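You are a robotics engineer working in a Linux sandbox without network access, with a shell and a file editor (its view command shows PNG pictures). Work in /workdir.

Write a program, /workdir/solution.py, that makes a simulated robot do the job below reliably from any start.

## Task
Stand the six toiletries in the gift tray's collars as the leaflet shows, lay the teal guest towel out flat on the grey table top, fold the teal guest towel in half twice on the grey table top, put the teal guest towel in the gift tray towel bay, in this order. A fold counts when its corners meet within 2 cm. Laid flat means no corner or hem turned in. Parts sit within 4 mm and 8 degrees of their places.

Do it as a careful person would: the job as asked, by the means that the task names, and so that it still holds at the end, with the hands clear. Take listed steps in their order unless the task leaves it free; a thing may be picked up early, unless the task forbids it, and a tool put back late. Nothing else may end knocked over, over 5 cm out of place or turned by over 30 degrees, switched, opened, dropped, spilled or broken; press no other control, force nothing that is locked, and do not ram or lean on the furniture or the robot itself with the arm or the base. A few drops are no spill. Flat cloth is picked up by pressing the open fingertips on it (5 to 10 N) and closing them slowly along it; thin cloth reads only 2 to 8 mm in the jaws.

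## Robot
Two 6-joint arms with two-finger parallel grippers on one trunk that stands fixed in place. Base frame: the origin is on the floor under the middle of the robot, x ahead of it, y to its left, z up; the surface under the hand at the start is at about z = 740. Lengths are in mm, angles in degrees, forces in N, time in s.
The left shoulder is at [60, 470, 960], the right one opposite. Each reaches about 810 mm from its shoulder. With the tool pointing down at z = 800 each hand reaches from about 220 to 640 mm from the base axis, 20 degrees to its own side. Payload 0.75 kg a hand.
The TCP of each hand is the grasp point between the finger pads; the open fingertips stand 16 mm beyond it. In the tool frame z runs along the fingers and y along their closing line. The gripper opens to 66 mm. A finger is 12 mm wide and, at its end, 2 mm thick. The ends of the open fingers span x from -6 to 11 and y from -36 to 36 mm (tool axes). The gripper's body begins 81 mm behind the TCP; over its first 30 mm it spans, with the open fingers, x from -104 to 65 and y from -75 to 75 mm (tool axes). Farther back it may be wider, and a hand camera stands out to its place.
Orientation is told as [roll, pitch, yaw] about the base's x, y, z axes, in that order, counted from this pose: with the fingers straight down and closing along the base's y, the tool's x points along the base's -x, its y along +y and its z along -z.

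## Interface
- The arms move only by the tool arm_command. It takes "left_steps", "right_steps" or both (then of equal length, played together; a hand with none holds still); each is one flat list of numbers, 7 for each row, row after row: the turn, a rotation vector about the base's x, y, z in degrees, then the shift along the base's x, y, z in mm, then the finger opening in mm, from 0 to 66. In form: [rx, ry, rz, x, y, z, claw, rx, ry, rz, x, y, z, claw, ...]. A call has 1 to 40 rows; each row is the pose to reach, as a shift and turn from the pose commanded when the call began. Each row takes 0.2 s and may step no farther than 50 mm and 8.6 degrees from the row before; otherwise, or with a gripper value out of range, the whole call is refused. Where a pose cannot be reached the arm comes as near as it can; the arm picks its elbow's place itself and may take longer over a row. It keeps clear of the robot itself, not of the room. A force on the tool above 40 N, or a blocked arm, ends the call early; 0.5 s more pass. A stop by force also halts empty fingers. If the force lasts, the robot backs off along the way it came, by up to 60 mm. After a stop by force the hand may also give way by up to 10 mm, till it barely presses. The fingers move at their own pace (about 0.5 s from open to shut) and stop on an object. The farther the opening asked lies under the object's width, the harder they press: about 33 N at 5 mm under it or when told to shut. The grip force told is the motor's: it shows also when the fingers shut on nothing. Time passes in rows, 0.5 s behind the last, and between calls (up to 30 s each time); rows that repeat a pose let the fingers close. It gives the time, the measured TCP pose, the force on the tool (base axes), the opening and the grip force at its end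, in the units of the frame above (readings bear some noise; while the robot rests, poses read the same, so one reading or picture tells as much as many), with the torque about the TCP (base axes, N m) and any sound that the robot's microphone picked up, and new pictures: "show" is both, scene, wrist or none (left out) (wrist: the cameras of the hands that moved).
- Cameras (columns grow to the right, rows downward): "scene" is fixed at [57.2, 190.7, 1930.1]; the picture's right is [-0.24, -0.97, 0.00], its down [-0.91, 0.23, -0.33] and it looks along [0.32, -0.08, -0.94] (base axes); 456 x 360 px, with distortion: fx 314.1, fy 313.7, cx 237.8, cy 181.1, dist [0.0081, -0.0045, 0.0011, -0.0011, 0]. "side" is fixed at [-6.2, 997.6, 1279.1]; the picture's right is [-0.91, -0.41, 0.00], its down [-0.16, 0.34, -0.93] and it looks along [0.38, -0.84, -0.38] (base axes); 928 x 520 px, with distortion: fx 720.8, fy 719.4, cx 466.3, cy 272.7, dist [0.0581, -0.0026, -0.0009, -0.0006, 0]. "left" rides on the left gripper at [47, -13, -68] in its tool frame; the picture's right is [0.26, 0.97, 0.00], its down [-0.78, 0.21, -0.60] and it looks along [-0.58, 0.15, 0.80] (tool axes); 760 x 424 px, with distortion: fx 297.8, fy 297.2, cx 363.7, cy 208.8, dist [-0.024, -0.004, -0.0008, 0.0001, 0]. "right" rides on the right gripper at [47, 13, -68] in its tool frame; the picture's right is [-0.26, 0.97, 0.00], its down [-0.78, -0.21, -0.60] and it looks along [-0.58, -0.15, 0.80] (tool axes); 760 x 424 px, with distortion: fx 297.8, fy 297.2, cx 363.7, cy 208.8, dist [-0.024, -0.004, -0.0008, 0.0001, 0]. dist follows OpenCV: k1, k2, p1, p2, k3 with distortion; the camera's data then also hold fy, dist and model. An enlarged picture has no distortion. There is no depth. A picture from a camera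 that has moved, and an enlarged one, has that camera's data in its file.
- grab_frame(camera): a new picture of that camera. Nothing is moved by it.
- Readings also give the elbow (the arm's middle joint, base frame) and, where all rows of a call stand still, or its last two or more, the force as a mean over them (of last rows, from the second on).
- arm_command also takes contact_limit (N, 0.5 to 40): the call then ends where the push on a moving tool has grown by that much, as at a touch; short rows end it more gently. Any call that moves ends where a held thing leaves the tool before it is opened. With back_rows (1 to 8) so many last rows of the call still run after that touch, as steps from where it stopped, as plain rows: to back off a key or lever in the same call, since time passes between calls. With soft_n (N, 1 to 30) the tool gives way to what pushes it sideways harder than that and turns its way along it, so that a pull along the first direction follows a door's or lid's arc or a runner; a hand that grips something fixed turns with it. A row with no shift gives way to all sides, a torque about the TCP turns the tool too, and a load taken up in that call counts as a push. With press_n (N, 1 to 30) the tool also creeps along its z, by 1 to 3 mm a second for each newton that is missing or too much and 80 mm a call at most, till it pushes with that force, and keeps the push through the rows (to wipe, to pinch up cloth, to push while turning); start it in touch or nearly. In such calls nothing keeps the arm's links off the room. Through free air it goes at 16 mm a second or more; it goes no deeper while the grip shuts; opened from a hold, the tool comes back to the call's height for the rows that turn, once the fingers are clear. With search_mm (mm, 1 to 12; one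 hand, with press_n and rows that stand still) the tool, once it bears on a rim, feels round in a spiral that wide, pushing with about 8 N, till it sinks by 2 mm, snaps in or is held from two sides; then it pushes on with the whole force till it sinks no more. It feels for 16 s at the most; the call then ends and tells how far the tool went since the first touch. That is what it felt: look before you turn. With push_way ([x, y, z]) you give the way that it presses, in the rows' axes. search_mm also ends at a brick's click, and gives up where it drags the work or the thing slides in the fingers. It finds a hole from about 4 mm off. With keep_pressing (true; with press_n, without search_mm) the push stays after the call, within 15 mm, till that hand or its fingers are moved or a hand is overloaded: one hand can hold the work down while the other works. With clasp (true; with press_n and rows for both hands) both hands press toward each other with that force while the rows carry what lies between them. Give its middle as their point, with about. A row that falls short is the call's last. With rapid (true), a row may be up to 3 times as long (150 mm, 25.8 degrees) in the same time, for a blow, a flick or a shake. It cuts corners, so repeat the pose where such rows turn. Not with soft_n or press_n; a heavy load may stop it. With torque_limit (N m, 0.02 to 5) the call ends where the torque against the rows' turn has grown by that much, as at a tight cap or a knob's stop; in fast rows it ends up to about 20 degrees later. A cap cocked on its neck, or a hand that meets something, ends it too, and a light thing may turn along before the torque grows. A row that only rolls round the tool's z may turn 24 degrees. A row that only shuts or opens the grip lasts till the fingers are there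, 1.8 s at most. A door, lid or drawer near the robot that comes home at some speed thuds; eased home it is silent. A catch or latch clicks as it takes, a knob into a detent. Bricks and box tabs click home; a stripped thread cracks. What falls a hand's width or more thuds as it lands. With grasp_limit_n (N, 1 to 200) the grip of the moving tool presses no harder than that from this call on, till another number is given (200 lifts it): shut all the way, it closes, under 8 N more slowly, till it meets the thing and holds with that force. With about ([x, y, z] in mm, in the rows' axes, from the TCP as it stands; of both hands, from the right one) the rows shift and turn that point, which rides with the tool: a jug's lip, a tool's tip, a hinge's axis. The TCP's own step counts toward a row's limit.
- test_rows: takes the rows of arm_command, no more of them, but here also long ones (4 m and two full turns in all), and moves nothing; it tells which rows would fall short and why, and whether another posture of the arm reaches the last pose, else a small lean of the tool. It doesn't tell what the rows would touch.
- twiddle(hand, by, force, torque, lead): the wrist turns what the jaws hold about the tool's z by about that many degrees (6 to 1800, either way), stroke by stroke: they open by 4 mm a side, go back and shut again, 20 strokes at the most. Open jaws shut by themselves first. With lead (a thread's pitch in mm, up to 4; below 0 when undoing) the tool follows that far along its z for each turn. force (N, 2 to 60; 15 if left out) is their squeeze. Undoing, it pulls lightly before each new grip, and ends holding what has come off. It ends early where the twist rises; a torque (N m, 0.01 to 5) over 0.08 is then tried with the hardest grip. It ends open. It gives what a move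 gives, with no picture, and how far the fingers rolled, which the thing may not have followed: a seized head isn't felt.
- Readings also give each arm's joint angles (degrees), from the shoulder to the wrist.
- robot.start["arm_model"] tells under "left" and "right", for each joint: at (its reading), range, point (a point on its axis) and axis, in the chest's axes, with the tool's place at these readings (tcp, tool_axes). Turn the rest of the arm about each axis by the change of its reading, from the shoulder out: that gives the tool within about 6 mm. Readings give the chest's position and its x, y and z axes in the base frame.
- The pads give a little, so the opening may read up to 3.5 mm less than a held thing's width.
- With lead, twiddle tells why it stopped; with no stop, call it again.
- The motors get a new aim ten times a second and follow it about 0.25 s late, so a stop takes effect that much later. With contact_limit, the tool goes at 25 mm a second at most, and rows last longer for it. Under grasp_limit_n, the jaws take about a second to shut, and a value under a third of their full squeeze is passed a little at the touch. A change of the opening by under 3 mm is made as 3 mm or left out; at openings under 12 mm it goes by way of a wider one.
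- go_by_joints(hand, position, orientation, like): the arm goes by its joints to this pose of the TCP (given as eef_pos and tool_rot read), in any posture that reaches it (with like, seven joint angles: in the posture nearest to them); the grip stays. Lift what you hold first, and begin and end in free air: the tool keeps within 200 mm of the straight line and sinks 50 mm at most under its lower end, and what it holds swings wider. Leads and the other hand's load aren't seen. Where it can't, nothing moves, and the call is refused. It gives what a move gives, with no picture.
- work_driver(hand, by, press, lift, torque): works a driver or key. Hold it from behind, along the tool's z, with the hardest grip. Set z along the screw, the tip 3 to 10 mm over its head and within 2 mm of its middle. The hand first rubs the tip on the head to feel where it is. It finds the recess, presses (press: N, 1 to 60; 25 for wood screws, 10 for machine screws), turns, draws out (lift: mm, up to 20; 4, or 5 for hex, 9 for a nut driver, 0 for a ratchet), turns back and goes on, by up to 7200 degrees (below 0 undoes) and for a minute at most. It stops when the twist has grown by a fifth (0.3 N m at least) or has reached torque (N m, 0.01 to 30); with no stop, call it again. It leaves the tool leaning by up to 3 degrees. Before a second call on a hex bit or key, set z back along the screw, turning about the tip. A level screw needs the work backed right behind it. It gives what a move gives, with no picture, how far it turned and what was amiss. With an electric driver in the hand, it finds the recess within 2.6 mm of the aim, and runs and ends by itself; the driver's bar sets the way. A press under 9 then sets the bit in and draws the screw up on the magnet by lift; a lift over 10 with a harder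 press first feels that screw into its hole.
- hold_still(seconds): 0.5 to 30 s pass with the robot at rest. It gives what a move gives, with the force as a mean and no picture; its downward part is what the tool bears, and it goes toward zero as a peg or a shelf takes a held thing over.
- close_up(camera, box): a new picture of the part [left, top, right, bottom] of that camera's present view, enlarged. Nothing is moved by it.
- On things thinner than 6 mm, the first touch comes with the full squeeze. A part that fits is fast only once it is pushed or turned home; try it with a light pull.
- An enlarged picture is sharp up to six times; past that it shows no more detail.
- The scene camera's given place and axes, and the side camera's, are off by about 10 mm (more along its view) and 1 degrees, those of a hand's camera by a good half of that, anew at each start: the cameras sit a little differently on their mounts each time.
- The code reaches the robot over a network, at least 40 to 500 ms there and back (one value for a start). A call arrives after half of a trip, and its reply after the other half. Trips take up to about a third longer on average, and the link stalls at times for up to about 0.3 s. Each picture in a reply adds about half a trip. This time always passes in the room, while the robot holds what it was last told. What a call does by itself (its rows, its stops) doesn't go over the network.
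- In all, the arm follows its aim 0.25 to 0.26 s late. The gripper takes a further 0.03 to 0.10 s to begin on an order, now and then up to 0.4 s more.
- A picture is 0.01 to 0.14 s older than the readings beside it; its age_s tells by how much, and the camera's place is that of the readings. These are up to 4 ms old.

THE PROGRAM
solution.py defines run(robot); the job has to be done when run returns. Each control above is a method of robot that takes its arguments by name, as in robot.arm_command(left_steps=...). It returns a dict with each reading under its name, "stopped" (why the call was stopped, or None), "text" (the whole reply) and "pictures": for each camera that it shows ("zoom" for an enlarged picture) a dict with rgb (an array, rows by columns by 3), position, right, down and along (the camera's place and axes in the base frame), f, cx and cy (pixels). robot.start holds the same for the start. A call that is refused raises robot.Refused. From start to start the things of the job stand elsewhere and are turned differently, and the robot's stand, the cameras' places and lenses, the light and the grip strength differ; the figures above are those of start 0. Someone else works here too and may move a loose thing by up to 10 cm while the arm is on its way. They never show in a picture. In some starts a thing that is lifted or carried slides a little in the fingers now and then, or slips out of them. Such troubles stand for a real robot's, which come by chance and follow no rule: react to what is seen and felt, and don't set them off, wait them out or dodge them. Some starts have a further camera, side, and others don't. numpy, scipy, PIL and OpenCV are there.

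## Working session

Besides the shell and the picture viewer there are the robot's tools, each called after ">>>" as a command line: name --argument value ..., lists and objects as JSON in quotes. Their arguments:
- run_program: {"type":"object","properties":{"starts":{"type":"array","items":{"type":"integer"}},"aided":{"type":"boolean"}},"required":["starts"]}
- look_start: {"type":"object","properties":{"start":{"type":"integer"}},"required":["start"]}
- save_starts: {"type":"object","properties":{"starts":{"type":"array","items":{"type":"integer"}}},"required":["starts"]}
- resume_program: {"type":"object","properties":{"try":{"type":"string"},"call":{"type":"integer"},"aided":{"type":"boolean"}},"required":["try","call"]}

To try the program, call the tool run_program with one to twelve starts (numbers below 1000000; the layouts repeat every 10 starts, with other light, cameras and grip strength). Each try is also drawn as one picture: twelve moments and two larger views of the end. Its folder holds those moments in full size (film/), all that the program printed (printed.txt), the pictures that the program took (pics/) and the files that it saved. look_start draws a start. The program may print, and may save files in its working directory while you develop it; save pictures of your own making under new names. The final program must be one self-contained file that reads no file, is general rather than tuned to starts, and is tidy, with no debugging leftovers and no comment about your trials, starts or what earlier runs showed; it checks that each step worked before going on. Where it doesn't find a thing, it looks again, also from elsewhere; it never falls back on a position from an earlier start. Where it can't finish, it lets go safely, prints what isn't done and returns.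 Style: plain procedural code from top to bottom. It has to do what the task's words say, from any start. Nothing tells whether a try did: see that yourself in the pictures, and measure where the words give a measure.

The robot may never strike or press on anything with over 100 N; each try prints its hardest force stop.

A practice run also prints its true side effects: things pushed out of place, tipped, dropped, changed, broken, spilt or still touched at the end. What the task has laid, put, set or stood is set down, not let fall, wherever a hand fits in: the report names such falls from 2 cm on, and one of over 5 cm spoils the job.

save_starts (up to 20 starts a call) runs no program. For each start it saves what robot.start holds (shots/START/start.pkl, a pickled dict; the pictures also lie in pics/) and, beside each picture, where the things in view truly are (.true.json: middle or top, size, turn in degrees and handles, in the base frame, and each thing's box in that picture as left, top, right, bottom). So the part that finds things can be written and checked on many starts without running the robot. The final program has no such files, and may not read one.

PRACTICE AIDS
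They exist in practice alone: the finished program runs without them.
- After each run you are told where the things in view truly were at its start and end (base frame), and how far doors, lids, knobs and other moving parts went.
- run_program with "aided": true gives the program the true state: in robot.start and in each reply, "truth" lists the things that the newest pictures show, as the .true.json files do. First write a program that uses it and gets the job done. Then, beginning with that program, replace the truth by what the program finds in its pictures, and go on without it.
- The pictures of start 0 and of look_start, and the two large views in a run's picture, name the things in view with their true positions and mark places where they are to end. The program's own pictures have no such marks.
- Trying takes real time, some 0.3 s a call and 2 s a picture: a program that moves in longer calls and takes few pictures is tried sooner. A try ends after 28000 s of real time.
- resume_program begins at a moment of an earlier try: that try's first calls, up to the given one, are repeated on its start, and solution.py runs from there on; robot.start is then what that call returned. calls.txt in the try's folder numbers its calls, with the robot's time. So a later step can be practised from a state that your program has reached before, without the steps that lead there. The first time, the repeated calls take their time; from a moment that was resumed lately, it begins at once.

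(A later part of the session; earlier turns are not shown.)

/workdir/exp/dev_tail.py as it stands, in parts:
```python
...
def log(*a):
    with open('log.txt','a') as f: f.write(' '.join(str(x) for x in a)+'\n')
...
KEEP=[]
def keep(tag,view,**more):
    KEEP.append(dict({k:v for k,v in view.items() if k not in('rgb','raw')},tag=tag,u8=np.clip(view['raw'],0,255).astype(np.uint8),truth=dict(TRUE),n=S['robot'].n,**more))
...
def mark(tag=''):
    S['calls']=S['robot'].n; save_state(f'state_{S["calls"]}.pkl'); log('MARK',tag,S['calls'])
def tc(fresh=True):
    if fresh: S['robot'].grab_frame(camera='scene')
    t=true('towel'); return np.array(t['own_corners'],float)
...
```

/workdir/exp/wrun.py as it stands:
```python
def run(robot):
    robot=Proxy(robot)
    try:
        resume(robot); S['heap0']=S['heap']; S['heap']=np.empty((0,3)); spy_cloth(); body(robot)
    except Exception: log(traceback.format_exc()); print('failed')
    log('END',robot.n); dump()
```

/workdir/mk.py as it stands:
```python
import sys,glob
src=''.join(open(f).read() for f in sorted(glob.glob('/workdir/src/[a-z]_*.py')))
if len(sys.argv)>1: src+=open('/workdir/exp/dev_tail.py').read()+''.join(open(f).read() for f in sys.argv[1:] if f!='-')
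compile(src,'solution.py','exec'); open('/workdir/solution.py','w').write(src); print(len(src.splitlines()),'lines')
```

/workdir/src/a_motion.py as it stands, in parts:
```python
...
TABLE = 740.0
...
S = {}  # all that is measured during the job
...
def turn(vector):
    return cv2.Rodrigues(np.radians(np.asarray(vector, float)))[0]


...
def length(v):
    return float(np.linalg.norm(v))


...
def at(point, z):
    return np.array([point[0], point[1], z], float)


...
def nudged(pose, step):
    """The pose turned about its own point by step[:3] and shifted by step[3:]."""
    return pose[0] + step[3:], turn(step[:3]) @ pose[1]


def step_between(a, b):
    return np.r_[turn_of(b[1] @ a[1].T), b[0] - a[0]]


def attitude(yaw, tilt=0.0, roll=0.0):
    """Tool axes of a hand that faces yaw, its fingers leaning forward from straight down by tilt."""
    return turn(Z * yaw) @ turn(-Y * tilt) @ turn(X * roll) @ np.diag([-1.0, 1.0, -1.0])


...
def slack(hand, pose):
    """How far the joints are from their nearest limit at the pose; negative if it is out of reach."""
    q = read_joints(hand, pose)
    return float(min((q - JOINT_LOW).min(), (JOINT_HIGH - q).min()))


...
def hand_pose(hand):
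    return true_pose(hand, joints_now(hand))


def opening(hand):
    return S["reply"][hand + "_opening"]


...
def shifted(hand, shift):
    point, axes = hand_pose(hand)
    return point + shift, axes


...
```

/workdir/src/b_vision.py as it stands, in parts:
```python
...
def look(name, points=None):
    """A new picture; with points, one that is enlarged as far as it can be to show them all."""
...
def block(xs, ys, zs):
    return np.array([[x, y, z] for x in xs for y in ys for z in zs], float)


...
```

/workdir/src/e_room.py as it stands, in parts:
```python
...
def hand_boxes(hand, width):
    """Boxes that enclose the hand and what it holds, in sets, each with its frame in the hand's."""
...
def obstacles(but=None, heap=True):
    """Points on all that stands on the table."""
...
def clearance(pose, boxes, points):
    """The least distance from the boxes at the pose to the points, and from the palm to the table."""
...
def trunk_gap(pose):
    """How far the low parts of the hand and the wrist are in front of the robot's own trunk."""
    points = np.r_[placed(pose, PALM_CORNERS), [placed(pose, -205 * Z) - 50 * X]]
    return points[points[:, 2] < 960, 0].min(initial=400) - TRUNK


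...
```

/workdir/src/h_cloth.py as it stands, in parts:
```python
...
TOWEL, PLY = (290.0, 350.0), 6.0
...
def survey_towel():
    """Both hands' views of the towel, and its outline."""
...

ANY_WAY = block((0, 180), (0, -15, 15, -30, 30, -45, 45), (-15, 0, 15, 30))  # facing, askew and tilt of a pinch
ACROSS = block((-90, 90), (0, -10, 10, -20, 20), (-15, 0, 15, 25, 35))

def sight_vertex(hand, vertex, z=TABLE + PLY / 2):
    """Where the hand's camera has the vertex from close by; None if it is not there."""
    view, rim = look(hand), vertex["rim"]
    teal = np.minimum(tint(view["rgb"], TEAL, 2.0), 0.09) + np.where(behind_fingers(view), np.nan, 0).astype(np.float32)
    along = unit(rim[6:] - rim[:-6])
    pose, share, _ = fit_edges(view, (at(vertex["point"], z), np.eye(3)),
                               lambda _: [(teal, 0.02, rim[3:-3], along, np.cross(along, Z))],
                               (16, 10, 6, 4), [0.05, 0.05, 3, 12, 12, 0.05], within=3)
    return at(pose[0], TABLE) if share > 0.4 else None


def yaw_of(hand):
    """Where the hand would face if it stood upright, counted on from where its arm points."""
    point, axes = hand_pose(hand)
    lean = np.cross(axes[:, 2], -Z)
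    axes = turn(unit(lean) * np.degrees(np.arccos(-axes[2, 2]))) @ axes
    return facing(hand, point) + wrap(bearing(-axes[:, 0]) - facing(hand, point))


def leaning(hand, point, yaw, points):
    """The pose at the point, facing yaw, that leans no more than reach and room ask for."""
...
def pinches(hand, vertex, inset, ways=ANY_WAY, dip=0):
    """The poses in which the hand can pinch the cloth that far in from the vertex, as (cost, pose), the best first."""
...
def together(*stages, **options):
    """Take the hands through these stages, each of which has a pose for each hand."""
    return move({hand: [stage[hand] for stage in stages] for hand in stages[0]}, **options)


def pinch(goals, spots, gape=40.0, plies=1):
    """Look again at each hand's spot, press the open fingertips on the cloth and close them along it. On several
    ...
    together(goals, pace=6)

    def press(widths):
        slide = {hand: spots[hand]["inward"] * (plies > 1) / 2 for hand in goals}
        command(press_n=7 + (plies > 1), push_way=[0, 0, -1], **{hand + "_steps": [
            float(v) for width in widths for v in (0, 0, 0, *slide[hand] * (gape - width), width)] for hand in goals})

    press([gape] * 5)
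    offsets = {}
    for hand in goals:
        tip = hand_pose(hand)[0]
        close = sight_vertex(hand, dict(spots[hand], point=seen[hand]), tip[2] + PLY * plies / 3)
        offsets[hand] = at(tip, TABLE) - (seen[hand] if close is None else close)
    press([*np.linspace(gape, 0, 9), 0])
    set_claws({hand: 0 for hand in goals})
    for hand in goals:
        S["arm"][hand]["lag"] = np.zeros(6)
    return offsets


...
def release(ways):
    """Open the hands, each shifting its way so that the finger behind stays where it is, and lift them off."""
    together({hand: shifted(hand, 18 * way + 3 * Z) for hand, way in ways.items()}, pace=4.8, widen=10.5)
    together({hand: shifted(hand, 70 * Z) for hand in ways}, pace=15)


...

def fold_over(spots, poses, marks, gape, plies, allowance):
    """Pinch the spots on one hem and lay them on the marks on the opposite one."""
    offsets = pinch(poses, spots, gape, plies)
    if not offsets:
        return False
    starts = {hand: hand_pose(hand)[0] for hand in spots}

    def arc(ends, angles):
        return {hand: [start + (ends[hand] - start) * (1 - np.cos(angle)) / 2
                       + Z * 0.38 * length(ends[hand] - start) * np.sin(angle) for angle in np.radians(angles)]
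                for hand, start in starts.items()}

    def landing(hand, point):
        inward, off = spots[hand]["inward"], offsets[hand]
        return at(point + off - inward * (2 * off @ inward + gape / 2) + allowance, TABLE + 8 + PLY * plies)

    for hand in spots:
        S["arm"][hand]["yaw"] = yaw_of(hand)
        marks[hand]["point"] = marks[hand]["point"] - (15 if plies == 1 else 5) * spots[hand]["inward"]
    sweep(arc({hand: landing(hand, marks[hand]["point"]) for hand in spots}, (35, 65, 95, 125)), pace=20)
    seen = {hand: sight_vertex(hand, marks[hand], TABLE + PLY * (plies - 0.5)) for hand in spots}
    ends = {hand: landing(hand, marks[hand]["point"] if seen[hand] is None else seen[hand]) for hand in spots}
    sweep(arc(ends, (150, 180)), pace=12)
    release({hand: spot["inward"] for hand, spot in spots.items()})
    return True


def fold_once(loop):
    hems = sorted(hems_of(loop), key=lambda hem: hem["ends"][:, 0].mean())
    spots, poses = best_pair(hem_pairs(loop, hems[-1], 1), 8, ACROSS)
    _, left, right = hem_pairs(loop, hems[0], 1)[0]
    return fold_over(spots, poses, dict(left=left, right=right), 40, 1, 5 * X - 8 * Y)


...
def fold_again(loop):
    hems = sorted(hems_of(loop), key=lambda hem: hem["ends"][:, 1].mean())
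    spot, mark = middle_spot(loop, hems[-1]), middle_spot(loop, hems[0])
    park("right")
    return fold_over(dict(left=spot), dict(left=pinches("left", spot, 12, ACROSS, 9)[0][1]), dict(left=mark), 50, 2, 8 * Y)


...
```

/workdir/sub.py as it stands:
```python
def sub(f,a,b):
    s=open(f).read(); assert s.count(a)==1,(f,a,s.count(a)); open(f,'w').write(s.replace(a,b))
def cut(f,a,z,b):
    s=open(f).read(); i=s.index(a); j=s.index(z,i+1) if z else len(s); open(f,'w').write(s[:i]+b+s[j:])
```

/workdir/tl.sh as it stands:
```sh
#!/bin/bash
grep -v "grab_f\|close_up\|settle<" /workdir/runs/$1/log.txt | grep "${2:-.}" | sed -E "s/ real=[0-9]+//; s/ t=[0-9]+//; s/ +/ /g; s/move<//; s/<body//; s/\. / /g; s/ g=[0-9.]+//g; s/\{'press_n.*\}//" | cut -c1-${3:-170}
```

View /workdir/v/a.png

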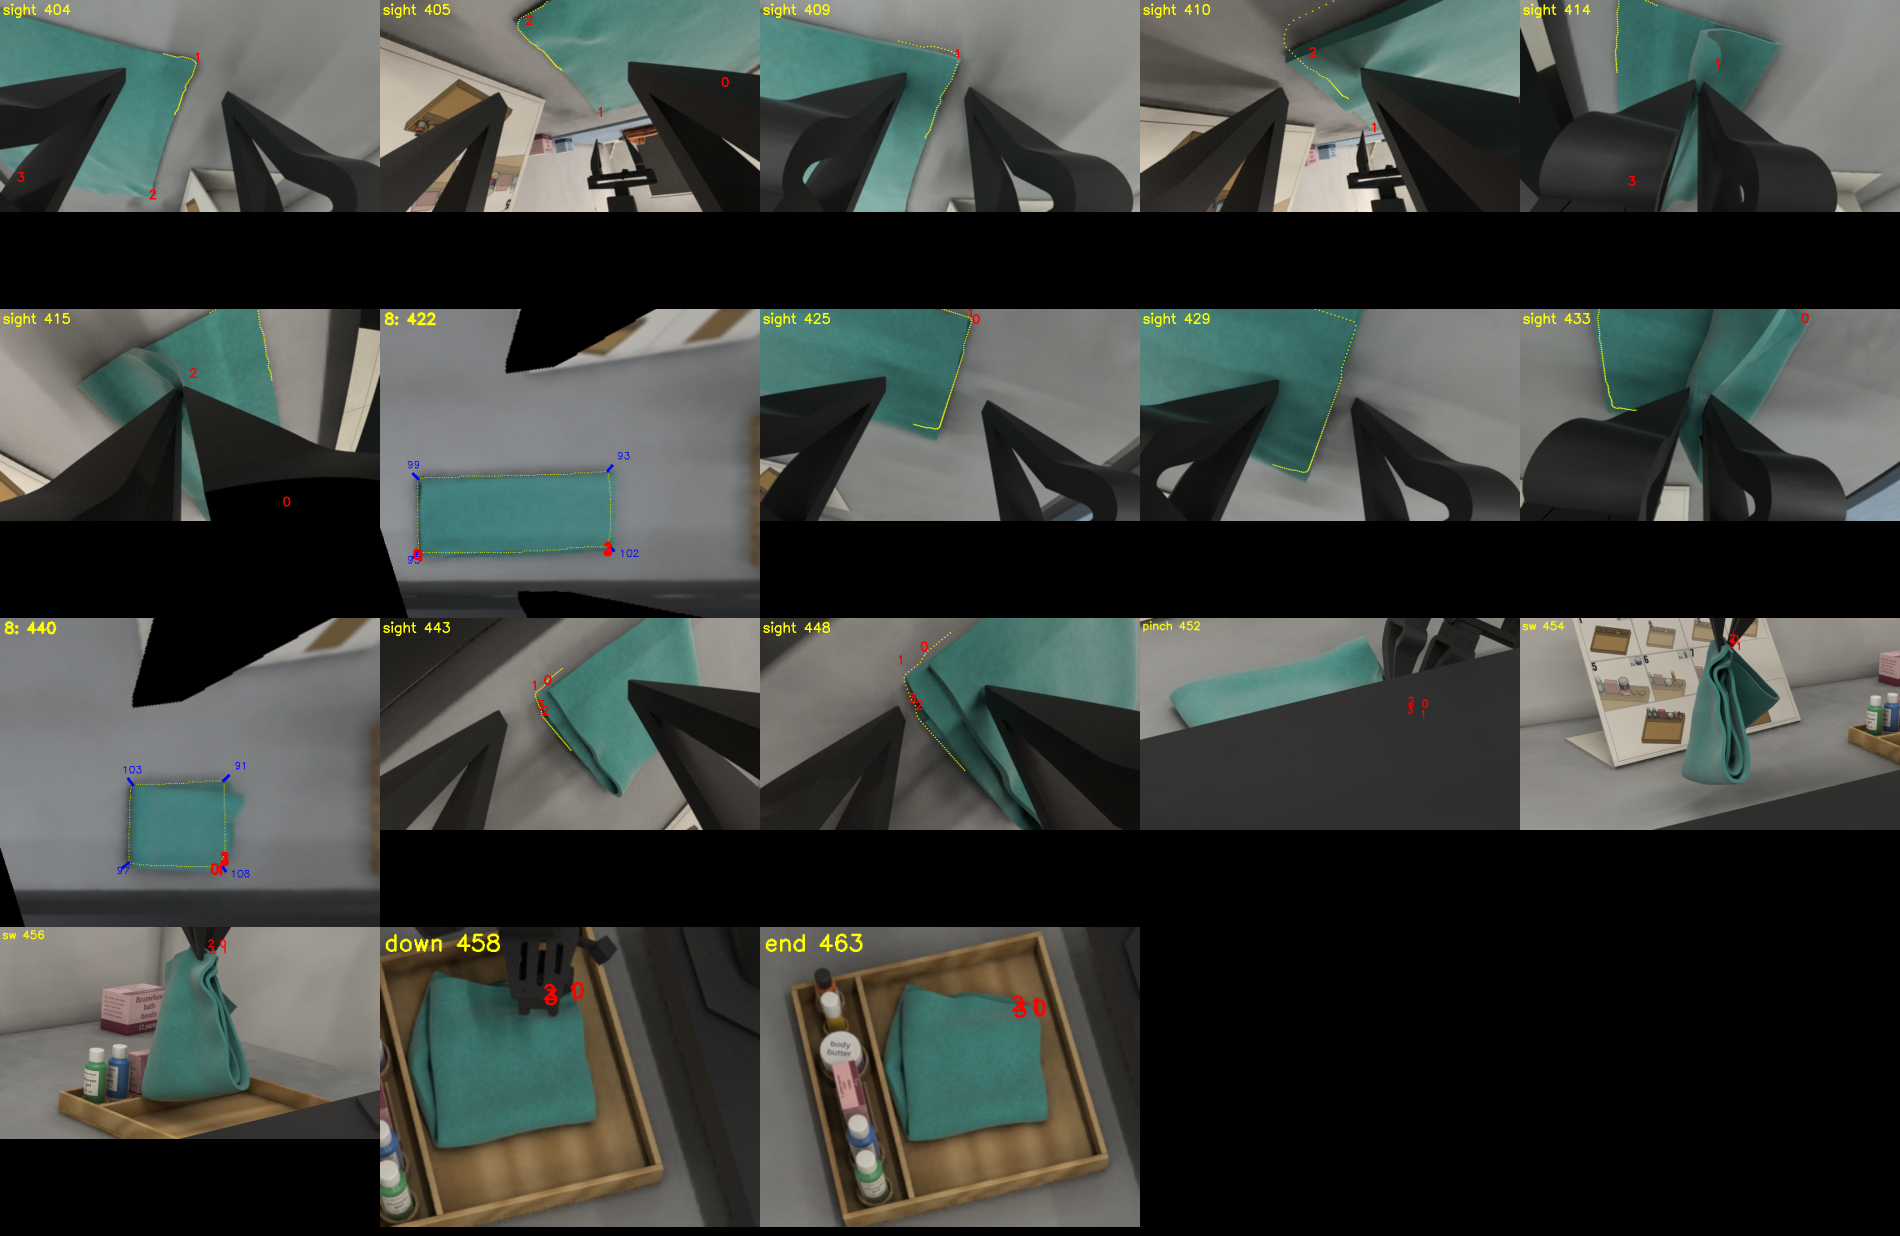

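```bash
cd /workdir; python3 - <<'E'
from sub import *
f='src/h_cloth.py'
sub(f,'''def sight_vertex(hand, vertex, z=TABLE + PLY / 2):
    """Where the hand's camera has the vertex from close by; None if it is not there."""''','''def sight_vertex(hand, vertex, z):
    """Where the hand's camera has the vertex from close by; None if it is not there."""''')
sub(f,'''    offsets = {}
    for hand in goals:
        tip = hand_pose(hand)[0]
        close = sight_vertex(hand, dict(spots[hand], point=seen[hand]), tip[2] + PLY * plies / 3)
        offsets[hand] = at(tip, TABLE) - (seen[hand] if close is None else close)
''','''    bites = {}
    for hand in goals:
        tip = hand_pose(hand)[0]
        close = sight_vertex(hand, dict(spots[hand], point=seen[hand]), tip[2] + PLY * plies / 3)
        bites[hand] = tip, (tip - (seen[hand] if close is None else close)) @ spots[hand]["inward"] + gape / 2
''')
sub(f,'''        S["arm"][hand]["lag"] = np.zeros(6)
    return offsets''','''        S["arm"][hand]["lag"] = np.zeros(6)
    return bites''')
cut(f,"def fold_over(","def fold_once",'''def landing_axes(hand, point, back):
    """The attitude in which the hand best lays a hem down at the point: its fingers leaning back toward the crease."""
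    yaw, points = yaw_of(hand), obstacles(heap=False)
    for dip, tilt in block((P["lean"], 18, 9, 0, -9, -18), (0, 15, -15, 30, -30)):
        pose = point, turn(np.cross(back, Z) * min(dip, P["lean"])) @ attitude(yaw, tilt)
        if slack(hand, pose) > 6 and trunk_gap(pose) > 15 and clearance(pose, hand_boxes(None, 42), points) > 12:
            return pose[1]
    return leaning(hand, point, yaw, points)[1]


def fold_over(spots, poses, marks, gape, plies, allowance):
    """Pinch the spots on one hem and lay them on the marks on the opposite one."""
    bites = pinch(poses, spots, gape, plies)
    if not bites:
        return False
    starts, ends = {hand: hand_pose(hand) for hand in spots}, {}

    def aim(hand, mark):
        (pressed, bite), back = bites[hand], marks[hand]["inward"]
        point = at(pressed + marks[hand]["point"] - spots[hand]["point"], TABLE + P["high"] + PLY * plies)
        point = point + back * (bite - (point - mark) @ back) + allowance
        ends[hand] = point, landing_axes(hand, point, back)

    def arc(*stages):
        steps = {hand: step_between(starts[hand], ends[hand]) for hand in spots}
        return [{hand: nudged(starts[hand], step * share + np.r_[0, 0, 0, Z * rise * length(step[3:])])
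                 for hand, step in steps.items()} for share, rise in stages]

    for hand in spots:
        aim(hand, marks[hand]["point"] + (15 if plies == 1 else 5) * marks[hand]["inward"])
    together(*arc(*P["arc"][:-2]), pace=20)
    for hand in spots:
        seen = sight_vertex(hand, dict(marks[hand], point=marks[hand]["point"] + 10 * marks[hand]["inward"]),
                            TABLE + PLY * (plies - 0.5))
        if seen is not None:
            aim(hand, seen)
    together(*arc(*P["arc"][-2:]), pace=12)
    release({hand: -mark["inward"] for hand, mark in marks.items()})
    return True


''')
sub(f,"ANY_WAY = block","P = dict(lean=25, high=8, arc=((0.09, 0.2), (0.3, 0.33), (0.55, 0.35), (0.78, 0.25), (0.93, 0.1), (1, 0)), inset=6, gape=40, dip=25, extra=0)\nANY_WAY = block")
sub(f,'''pinches("left", spot, 12, ACROSS, 9)[0][1]), dict(left=mark), 50, 2, 8 * Y)''','''pinches("left", spot, P["inset"], ACROSS, P["dip"])[0][1]), dict(left=mark), P["gape"], 2, P["extra"] * Y)''')
E
cat > exp/w8.py <<'E'
def body(robot):
    loop=survey_towel()[1]; KEEP.clear()
    G=globals(); rl=release; pn=pinch
    def pic(tag):
        keep(tag,look('left')); log('   ',tag,hand_pose('left')[0],round(np.degrees(np.arcsin(hand_pose('left')[1][1,2]))),opening('left'),tc().round().astype(int).tolist())
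    def pinch_(*a):
        r=pn(*a); log('bites',r); pic('pinched'); return r
    def release_(ways):
        pic('landed')
        together({hand: shifted(hand, 9 * way + 2 * Z) for hand, way in ways.items()}, pace=4.8, widen=11); pic('half')
        together({hand: shifted(hand, 9 * way + 1 * Z) for hand, way in ways.items()}, pace=4.8, widen=10); pic('open')
        together({hand: shifted(hand, 70 * Z) for hand in ways}, pace=15); pic('up')
    G['release'],G['pinch']=release_,pinch_
    P.update(VAR)
    fold_again(loop); loop=survey_towel()[1]
VAR={}
E
python3 mk.py exp/w8.py exp/wrun.py
```

```text
2077 lines
```

>>> resume_program --try "030_start8" --call 422 --aided true

```text
start 8: the program ran to its end; ended at 664 s after 15 calls; force stops 0; side effects: guest towel is still touched; picture: runs/031_start8/film.png
truly, at the start (base frame, mm): small shower gel bottle middle [365.0, 186.0, 783.0], turned 171.0 degrees; small bath foam bottle middle [486.0, 189.0, 783.0], turned 138.0 degrees; rose soap carton middle [456.0, 260.0, 775.0], turned -11.0 degrees; body butter jar middle [483.0, 16.0, 760.0], turned 115.0 degrees; lip balm stick middle [462.0, 317.0, 773.0], turned 52.0 degrees; bath oil vial middle [294.0, 125.0, 772.0], turned 94.0 degrees; teal guest towel middle [362.0, -147.0, 764.0], its own corners [[359.0, -67.0, 743.0], [306.0, -154.0, 743.0], [308.0, -286.0, 743.0], [415.0, -75.0, 753.0]], 23% lying open; grey table top top [528.0, -150.0, 740.0], turned 90.0 degrees; gift tray towel bay top [328.0, -460.0, 746.0], turned 90.0 degrees; gift tray middle [363.0, -460.0, 755.0], turned -90.0 degrees; gift set leaflet middle [708.0, -93.0, 873.0], turned -81.0 degrees
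truly, at the end (base frame, mm): small shower gel bottle middle [467.0, -349.0, 789.0], turned -171.0 degrees; small bath foam bottle middle [466.0, -388.0, 789.0], turned 167.0 degrees; rose soap carton middle [467.0, -441.0, 781.0], turned -90.0 degrees; body butter jar middle [467.0, -501.0, 766.0], turned 160.0 degrees; lip balm stick middle [466.0, -544.0, 779.0], turned 2.0 degrees; bath oil vial middle [467.0, -576.0, 778.0], turned 110.0 degrees; teal guest towel middle [319.0, 124.0, 747.0], its own corners [[255.0, 299.0, 745.0], [251.0, 294.0, 752.0], [257.0, -50.0, 751.0], [253.0, -50.0, 743.0]], 50% lying open; grey table top top [528.0, -150.0, 740.0], turned 90.0 degrees; gift tray towel bay top [329.0, -461.0, 746.0], turned 90.0 degrees; gift tray middle [364.0, -461.0, 755.0], turned -90.0 degrees
failed
```

```bash
cd /workdir; ./tl.sh 031_start8 "SHOW\|SNAP\|press\|sight\|^   \|bites\|Err\|File" 220; python3 sv.py 3 520 031_start8
```

```text
SHOW [[245, 301, 746], [242, 295, 753], [257, -50, 751], [253, -50, 743]] open 0.52 top 765.0 hems [(134, 6), (349, 3), (134, 4), (350, 8)]
 sight left [318.4 300 740 ] -> [326.4 301.3 740 ] true [245 301 746.]
#432 press<pinch<pinch_<fold_over l n=5 [325 296 750.4] F=[ 1.4 2.4 13.3] o=39.7  
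 sight left [326.4 301.3 740 ] -> [326 303.4 740 ] true [245 301 746.]
#434 press<pinch<pinch_<fold_over l n=10 [324 279.5 746.2] F=[-2.3 4.7 10.4] o=5.5  
bites {'left': (array([325 , 296 , 750.4]), np.float64(27.356363145053987))}
 pinched [324.1 279 746.3] -25 5.4 [[255, 299, 745], [251, 294, 752], [257, -50, 751], [253, -50, 743]]
 File "solution.py", line 2075, in run
 resume(robot); S['heap0']=S['heap']; S['heap']=np.empty((0,3)); spy_cloth(); body(robot)
 ~~~~^^^^^^^
 File "solution.py", line 2070, in body
 fold_again(loop); loop=survey_towel()[1]
 ~~~~~~~~~~^^^^^^
 File "solution.py", line 1923, in fold_again
 return fold_over(dict(left=spot), dict(left=pinches("left", spot, P["inset"], ACROSS, P["dip"])[0][1]), dict(left=mark), P["gape"], 2, P["extra"] * Y)
 File "solution.py", line 1896, in fold_over
 aim(hand, marks[hand]["point"] + (15 if plies == 1 else 5) * marks[hand]["inward"])
 ~~~^^^^^^^^^^^^^^^^^^^^^^^^^^^^^^^^^^^^^^^^^^^^^^^^^^^^^^^^^^^^^^^^^^^^^^^^^^^^^^^^
 File "solution.py", line 1888, in aim
 ends[hand] = point, landing_axes(hand, point, back)
 ~~~~~~~~~~~~^^^^^^^^^^^^^^^^^^^
 File "solution.py", line 1870, in landing_axes
 for dip, tilt in block((P["lean"], 18, 9, 0, -9, -18), (0, 15, -15, 30, -30)):
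 ~~~~~^^^^^^^^^^^^^^^^^^^^^^^^^^^^^^^^^^^^^^^^^^^^^^^^^^^^^^^
TypeError: block() missing 1 required positional argument: 'zs'
```

```bash
cd /workdir; python3 - <<'E'
from sub import *
f='src/h_cloth.py'
sub(f,'for dip, tilt in block((P["lean"], 18, 9, 0, -9, -18), (0, 15, -15, 30, -30)):','for dip, tilt, _ in block((P["lean"], 18, 9, 0, -9, -18), (0, 15, -15, 30, -30), (0,)):')
E
python3 mk.py exp/w8.py exp/wrun.py
```

```text
2077 lines
```

>>> resume_program --try "030_start8" --call 422 --aided true

```text
start 8: the program ran to its end; ended at 682 s after 32 calls; force stops 0; side effects: none; picture: runs/032_start8/film.png
truly, at the start (base frame, mm): small shower gel bottle middle [365.0, 186.0, 783.0], turned 171.0 degrees; small bath foam bottle middle [486.0, 189.0, 783.0], turned 138.0 degrees; rose soap carton middle [456.0, 260.0, 775.0], turned -11.0 degrees; body butter jar middle [483.0, 16.0, 760.0], turned 115.0 degrees; lip balm stick middle [462.0, 317.0, 773.0], turned 52.0 degrees; bath oil vial middle [294.0, 125.0, 772.0], turned 94.0 degrees; teal guest towel middle [362.0, -147.0, 764.0], its own corners [[359.0, -67.0, 743.0], [306.0, -154.0, 743.0], [308.0, -286.0, 743.0], [415.0, -75.0, 753.0]], 23% lying open; grey table top top [528.0, -150.0, 740.0], turned 90.0 degrees; gift tray towel bay top [328.0, -460.0, 746.0], turned 90.0 degrees; gift tray middle [363.0, -460.0, 755.0], turned -90.0 degrees; gift set leaflet middle [708.0, -93.0, 873.0], turned -81.0 degrees
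truly, at the end (base frame, mm): small shower gel bottle middle [467.0, -349.0, 789.0], turned -171.0 degrees; small bath foam bottle middle [466.0, -388.0, 789.0], turned 167.0 degrees; rose soap carton middle [467.0, -441.0, 781.0], turned -90.0 degrees; body butter jar middle [467.0, -501.0, 766.0], turned 160.0 degrees; lip balm stick middle [466.0, -544.0, 779.0], turned 2.0 degrees; bath oil vial middle [467.0, -576.0, 778.0], turned 110.0 degrees; teal guest towel middle [321.0, 42.0, 752.0], its own corners [[257.0, -20.0, 760.0], [252.0, -31.0, 756.0], [255.0, -55.0, 749.0], [251.0, -55.0, 743.0]], 27% lying open; grey table top top [528.0, -150.0, 740.0], turned 90.0 degrees; gift tray towel bay top [329.0, -461.0, 746.0], turned 90.0 degrees
```

```bash
cd /workdir; ./tl.sh 032_start8 "SHOW\|SNAP\|press\|sight\|^   \|bites\|Err\|File" 220; python3 sv.py 3 520 032_start8
```

```text
SHOW [[245, 301, 746], [242, 295, 753], [257, -50, 751], [253, -50, 743]] open 0.52 top 765.0 hems [(135, 6), (349, 3), (133, 4), (350, 8)]
 sight left [319.5 300 740 ] -> [327.2 301 740 ] true [245 301 746.]
#432 press<pinch<pinch_<fold_over l n=5 [327.9 295.8 750.6] F=[-8.1 4.2 14.4] o=39.8  
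 sight left [327.2 301 740 ] -> [326.2 303.4 740 ] true [245 301 746.]
#434 press<pinch<pinch_<fold_over l n=10 [335.5 279.3 745 ] F=[-5 6.1 10.8] o=7.0  
bites {'left': (array([327.9, 295.8, 750.6]), np.float64(27.641427799803516))}
 pinched [335.5 279 745 ] -25 6.8 [[255, 303, 746], [252, 299, 752], [257, -50, 751], [253, -50, 743]]
 sight left [328.5 -46 740 ] -> [332.2 -56.9 740 ] true [257 -50 751.]
 landed [339 -28.5 759.2] 9 3.0 [[257, -21, 760], [252, -32, 756], [255, -55, 749], [251, -55, 743]]
 half [339.1 -37.7 760.6] 9 21.7 [[257, -20, 760], [252, -31, 756], [255, -55, 749], [251, -55, 743]]
 open [338.3 -47.3 760.8] 8 42.2 [[257, -20, 760], [252, -31, 756], [255, -55, 749], [251, -55, 743]]
 up [338.9 -49.7 826.4] 9 42.2 [[257, -20, 760], [252, -31, 756], [255, -55, 749], [251, -55, 743]]
SHOW [[257, -20, 760], [252, -31, 756], [255, -55, 749], [251, -55, 743]] open 0.27 top 785.0 hems [(136, 5), (178, 2), (142, 4), (179, 3)]
```

View /workdir/v/a.png

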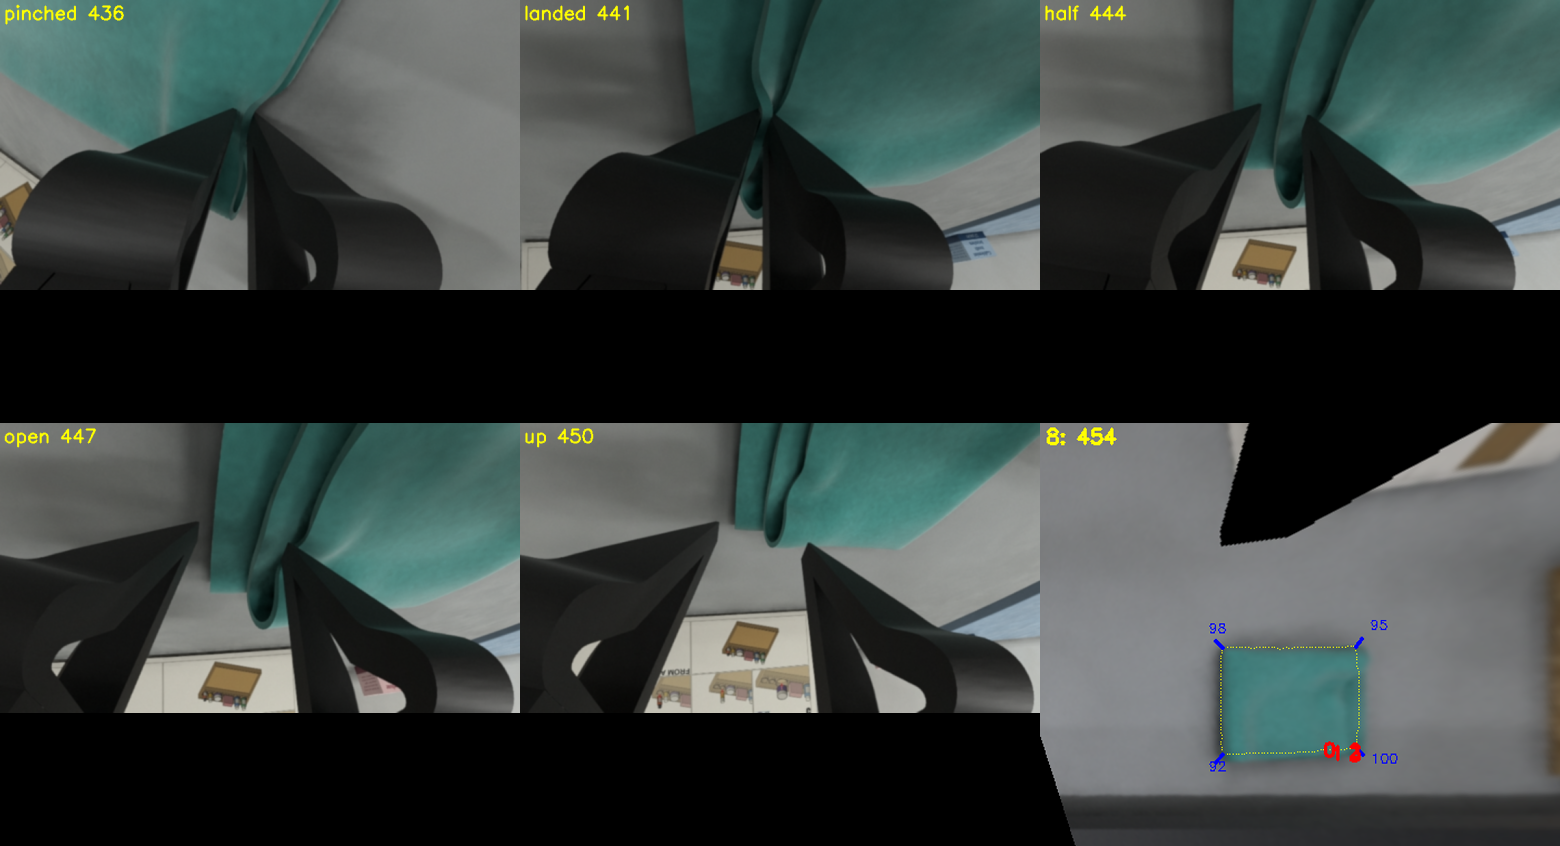

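```bash
cd /workdir; sed -i 's/^VAR=.*/VAR=dict(dip=9,gape=50,inset=12)/' exp/w8.py; python3 mk.py exp/w8.py exp/wrun.py
```

```text
2077 lines
```

>>> resume_program --try "030_start8" --call 422 --aided true

```text
start 8: the program ran to its end; ended at 680 s after 31 calls; force stops 1, the hardest at 40 N; side effects: none; picture: runs/033_start8/film.png
truly, at the start (base frame, mm): small shower gel bottle middle [365.0, 186.0, 783.0], turned 171.0 degrees; small bath foam bottle middle [486.0, 189.0, 783.0], turned 138.0 degrees; rose soap carton middle [456.0, 260.0, 775.0], turned -11.0 degrees; body butter jar middle [483.0, 16.0, 760.0], turned 115.0 degrees; lip balm stick middle [462.0, 317.0, 773.0], turned 52.0 degrees; bath oil vial middle [294.0, 125.0, 772.0], turned 94.0 degrees; teal guest towel middle [362.0, -147.0, 764.0], its own corners [[359.0, -67.0, 743.0], [306.0, -154.0, 743.0], [308.0, -286.0, 743.0], [415.0, -75.0, 753.0]], 23% lying open; grey table top top [528.0, -150.0, 740.0], turned 90.0 degrees; gift tray towel bay top [328.0, -460.0, 746.0], turned 90.0 degrees; gift tray middle [363.0, -460.0, 755.0], turned -90.0 degrees; gift set leaflet middle [708.0, -93.0, 873.0], turned -81.0 degrees
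truly, at the end (base frame, mm): small shower gel bottle middle [467.0, -349.0, 789.0], turned -171.0 degrees; small bath foam bottle middle [466.0, -388.0, 789.0], turned 167.0 degrees; rose soap carton middle [467.0, -441.0, 781.0], turned -90.0 degrees; body butter jar middle [467.0, -501.0, 766.0], turned 160.0 degrees; lip balm stick middle [466.0, -544.0, 779.0], turned 2.0 degrees; bath oil vial middle [467.0, -576.0, 778.0], turned 110.0 degrees; teal guest towel middle [323.0, 41.0, 753.0], its own corners [[256.0, -32.0, 762.0], [253.0, -35.0, 757.0], [256.0, -49.0, 750.0], [251.0, -50.0, 743.0]], 27% lying open; grey table top top [528.0, -150.0, 740.0], turned 90.0 degrees; gift tray towel bay top [329.0, -461.0, 746.0], turned 90.0 degrees
```

```bash
cd /workdir; ./tl.sh 033_start8 "SHOW\|SNAP\|press\|sight\|^   \|bites\|Err\|File" 220; python3 sv.py 3 460 033_start8
```

```text
SHOW [[245, 301, 746], [242, 295, 753], [257, -50, 751], [253, -50, 743]] open 0.52 top 765.0 hems [(135, 6), (349, 3), (133, 4), (350, 8)]
 sight left [319.5 300 740 ] -> [325.8 300.6 740 ] true [245 301 746.]
#431 press<pinch<pinch_<fold_over l n=5 [323.9 291.1 745.2] F=[-0.2 -1 3 ] o=49.7  
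 sight left [325.8 300.6 740 ] -> [332.8 301.3 740 ] true [245 301 746.]
#433 press<pinch<pinch_<fold_over l n=10 [325.1 294.1 743.8] F=[0.7 1 1.4] o=31.3  stopped in row 4 (left hand): the force on the tool passed its limit at 40 N (the readings are from after the stop); the commanded pose i
bites {'left': (array([323.9, 291.1, 745.2]), np.float64(35.16640310761524))}
 pinched [325.1 291.9 745.2] -9 9.8 [[253, 321, 746], [251, 317, 753], [258, -34, 752], [253, -34, 743]]
 sight left [328.5 -46 740 ] -> [334.4 -37 740 ] true [258 -34 752.]
 landed [334.8 0.7 759.9] 15 9.8 [[280, 41, 790], [257, -17, 766], [257, -35, 751], [252, -36, 743]]
 half [334.4 -8.5 759.3] 15 22.1 [[273, 25, 793], [254, -26, 758], [256, -41, 750], [251, -42, 743]]
 open [334.5 -17.4 760.5] 15 41.8 [[257, -32, 762], [254, -35, 757], [257, -50, 750], [251, -51, 743]]
 up [334 -20.7 825.1] 15 41.8 [[256, -32, 762], [253, -35, 757], [256, -49, 750], [251, -50, 743]]
SHOW [[256, -32, 762], [253, -35, 757], [256, -49, 750], [251, -50, 743]] open 0.27 top 783.0 hems [(138, 3), (170, 4), (141, 6), (173, 2)]
```

View /workdir/v/a.png

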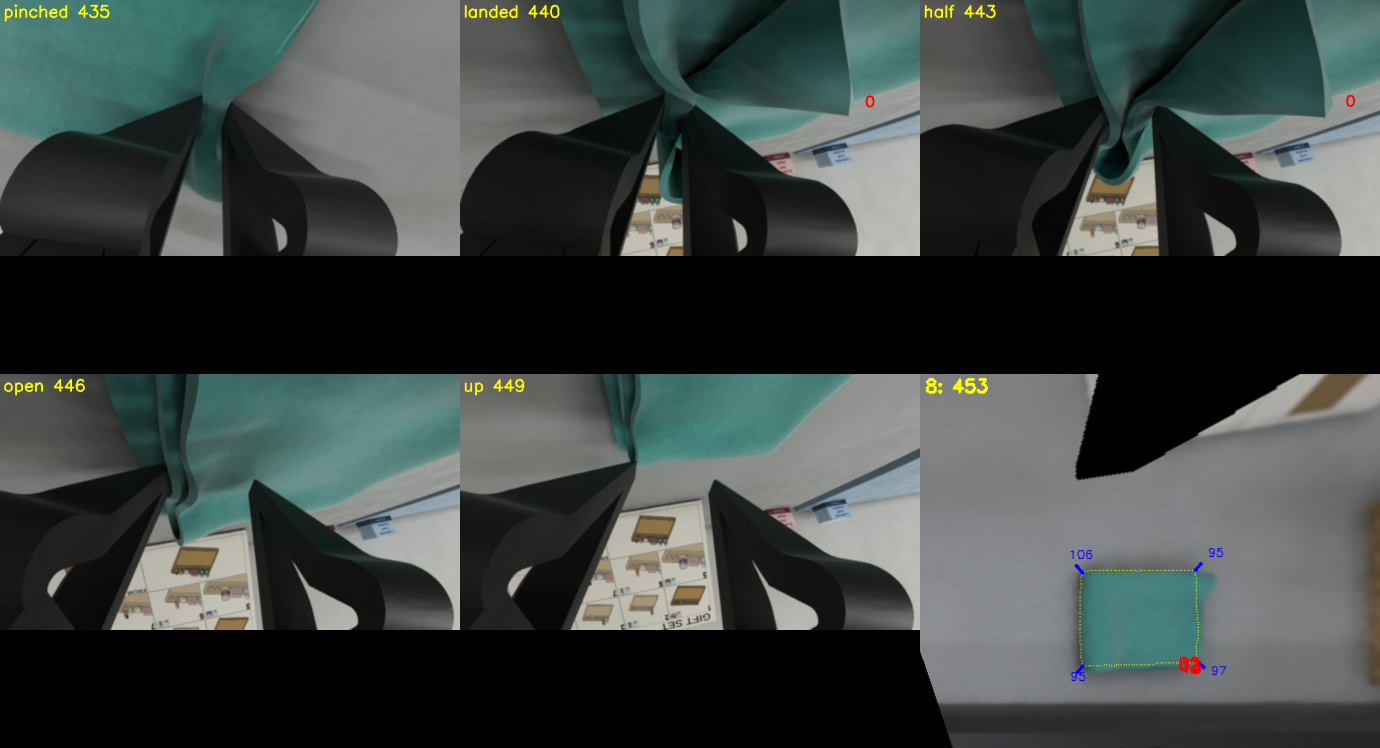

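```bash
cd /workdir; sed -i 's/^VAR=.*/VAR=dict(dip=8,gape=46,inset=12,high=24,arc=((0.09, 0.2), (0.3, 0.3), (0.55, 0.3), (0.78, 0.19), (0.92, 0.07), (1, 0)))/' exp/w8.py; python3 mk.py exp/w8.py exp/wrun.py
```

```text
2077 lines
```

>>> resume_program --try "030_start8" --call 422 --aided true

```text
start 8: the program ran to its end; ended at 680 s after 31 calls; force stops 0; side effects: none; picture: runs/034_start8/film.png
truly, at the start (base frame, mm): small shower gel bottle middle [365.0, 186.0, 783.0], turned 171.0 degrees; small bath foam bottle middle [486.0, 189.0, 783.0], turned 138.0 degrees; rose soap carton middle [456.0, 260.0, 775.0], turned -11.0 degrees; body butter jar middle [483.0, 16.0, 760.0], turned 115.0 degrees; lip balm stick middle [462.0, 317.0, 773.0], turned 52.0 degrees; bath oil vial middle [294.0, 125.0, 772.0], turned 94.0 degrees; teal guest towel middle [362.0, -147.0, 764.0], its own corners [[359.0, -67.0, 743.0], [306.0, -154.0, 743.0], [308.0, -286.0, 743.0], [415.0, -75.0, 753.0]], 23% lying open; grey table top top [528.0, -150.0, 740.0], turned 90.0 degrees; gift tray towel bay top [328.0, -460.0, 746.0], turned 90.0 degrees; gift tray middle [363.0, -460.0, 755.0], turned -90.0 degrees; gift set leaflet middle [708.0, -93.0, 873.0], turned -81.0 degrees
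truly, at the end (base frame, mm): small shower gel bottle middle [467.0, -349.0, 789.0], turned -171.0 degrees; small bath foam bottle middle [466.0, -388.0, 789.0], turned 167.0 degrees; rose soap carton middle [467.0, -441.0, 781.0], turned -90.0 degrees; body butter jar middle [467.0, -501.0, 766.0], turned 160.0 degrees; lip balm stick middle [466.0, -544.0, 779.0], turned 2.0 degrees; bath oil vial middle [467.0, -576.0, 778.0], turned 110.0 degrees; teal guest towel middle [324.0, 37.0, 753.0], its own corners [[259.0, -38.0, 762.0], [255.0, -42.0, 757.0], [255.0, -48.0, 749.0], [250.0, -48.0, 743.0]], 27% lying open; grey table top top [528.0, -150.0, 740.0], turned 90.0 degrees; gift tray towel bay top [329.0, -461.0, 746.0], turned 90.0 degrees
```

>>> resume_program --try "029_start8" --call 420 --aided true

```text
start 8: the program ran to its end; ended at 675 s after 31 calls; force stops 0; side effects: none; picture: runs/035_start8/film.png
truly, at the start (base frame, mm): small shower gel bottle middle [365.0, 186.0, 783.0], turned 171.0 degrees; small bath foam bottle middle [486.0, 189.0, 783.0], turned 138.0 degrees; rose soap carton middle [456.0, 260.0, 775.0], turned -11.0 degrees; body butter jar middle [483.0, 16.0, 760.0], turned 115.0 degrees; lip balm stick middle [462.0, 317.0, 773.0], turned 52.0 degrees; bath oil vial middle [294.0, 125.0, 772.0], turned 94.0 degrees; teal guest towel middle [362.0, -147.0, 764.0], its own corners [[359.0, -67.0, 743.0], [306.0, -154.0, 743.0], [308.0, -286.0, 743.0], [415.0, -75.0, 753.0]], 23% lying open; grey table top top [528.0, -150.0, 740.0], turned 90.0 degrees; gift tray towel bay top [328.0, -460.0, 746.0], turned 90.0 degrees; gift tray middle [363.0, -460.0, 755.0], turned -90.0 degrees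; gift set leaflet middle [708.0, -93.0, 873.0], turned -81.0 degrees
truly, at the end (base frame, mm): small shower gel bottle middle [467.0, -349.0, 789.0], turned -171.0 degrees; small bath foam bottle middle [466.0, -388.0, 789.0], turned 167.0 degrees; rose soap carton middle [467.0, -441.0, 781.0], turned -90.0 degrees; body butter jar middle [467.0, -501.0, 766.0], turned 160.0 degrees; lip balm stick middle [466.0, -544.0, 779.0], turned 2.0 degrees; bath oil vial middle [467.0, -576.0, 778.0], turned 110.0 degrees; teal guest towel middle [322.0, 47.0, 753.0], its own corners [[252.0, -14.0, 769.0], [259.0, -33.0, 758.0], [248.0, -34.0, 750.0], [245.0, -45.0, 743.0]], 27% lying open; grey table top top [528.0, -150.0, 740.0], turned 90.0 degrees; gift tray towel bay top [329.0, -461.0, 746.0], turned 90.0 degrees; gift tray middle [364.0, -461.0, 755.0], turned -90.0 degrees; gift set leaflet middle [708.0, -93.0, 873.0], turned -81.0 degrees
```

```bash
cd /workdir; for r in 034 035; do ./tl.sh ${r}_start8 "SHOW\|SNAP\|press\|sight\|^   \|bites\|Err\|File" 220; done; python3 sv.py 6 320 034_start8,035_start8
```

```text
SHOW [[245, 301, 746], [242, 295, 753], [257, -50, 751], [253, -50, 743]] open 0.52 top 765.0 hems [(135, 6), (349, 3), (133, 4), (350, 7)]
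 sight left [319.3 300 740 ] -> [325.8 300.7 740 ] true [245 301 746.]
#431 press<pinch<pinch_<fold_over l n=5 [325.1 290.2 744.5] F=[-0.5 -0.8 11.8] o=46.0  
 sight left [325.8 300.7 740 ] -> [334.3 300.9 740 ] true [245 301 746.]
#433 press<pinch<pinch_<fold_over l n=10 [326.8 273.5 745.2] F=[-4.1 7.9 11.2] o=8.6  
bites {'left': (array([325.1, 290.2, 744.5]), np.float64(33.62511075823952))}
 pinched [326.8 273.3 745.2] -8 8.6 [[258, 309, 743], [256, 305, 755], [258, -44, 752], [253, -45, 743]]
 sight left [328.7 -46 740 ] -> [335.3 -48.4 740 ] true [258 -44 752.]
 landed [334.8 -13.5 773 ] 15 7.9 [[272, 26, 781], [258, -33, 774], [255, -48, 751], [250, -48, 743]]
 half [335.7 -22 774.7] 15 22.2 [[262, -28, 783], [256, -40, 763], [255, -48, 750], [250, -48, 743]]
 open [335.7 -31.3 774.5] 15 41.8 [[259, -39, 762], [255, -42, 757], [255, -48, 749], [250, -48, 743]]
 up [336.3 -34.4 842.6] 15 41.8 [[259, -38, 762], [255, -42, 757], [255, -48, 749], [250, -48, 743]]
SHOW [[259, -38, 762], [255, -42, 757], [255, -48, 749], [250, -48, 743]] open 0.27 top 785.0 hems [(138, 4), (170, 5), (138, 5), (170, 4)]
SHOW [[248, 300, 747], [265, 307, 752], [247, -42, 749], [244, -53, 743]] open 0.52 top 761.0 hems [(137, 1), (350, 2), (141, 8), (352, 9)]
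 sight left [327.7 302 740 ] -> [334.7 304.8 740 ] true [265 307 752.]
#429 press<pinch<pinch_<fold_over l n=5 [334.5 293.4 744.5] F=[-0.3 0.4 11.2] o=46.0  
 sight left [334.7 304.8 740 ] -> [343.7 304.4 740 ] true [265 307 752.]
#431 press<pinch<pinch_<fold_over l n=10 [335.6 277.1 745 ] F=[-4.3 7.5 11.6] o=10.0  
bites {'left': (array([334.5, 293.4, 744.5]), np.float64(34.11618387449))}
 pinched [335.7 276.9 745 ] -8 10.0 [[256, 310, 747], [280, 307, 769], [249, -33, 749], [245, -44, 743]]
 sight left [322.3 -46 740 ] -> [329.3 -45.1 740 ] true [249 -33 749.]
 landed [329 -9.2 773.4] 9 9.6 [[256, 12, 799], [260, -6, 791], [248, -34, 749], [245, -45, 743]]
 half [329.1 -18.6 774.9] 9 21.6 [[253, -13, 774], [260, -29, 768], [248, -34, 750], [245, -45, 743]]
 open [330.1 -27.7 775.6] 9 42.2 [[252, -14, 769], [259, -33, 758], [248, -34, 750], [245, -45, 743]]
 up [329.4 -27.3 823.7] 10 42.2 [[252, -14, 769], [259, -33, 758], [248, -34, 750], [245, -45, 743]]
SHOW [[252, -14, 769], [259, -33, 758], [248, -34, 750], [245, -45, 743]] open 0.27 top 784.0 hems [(158, 4), (204, 2)]
```

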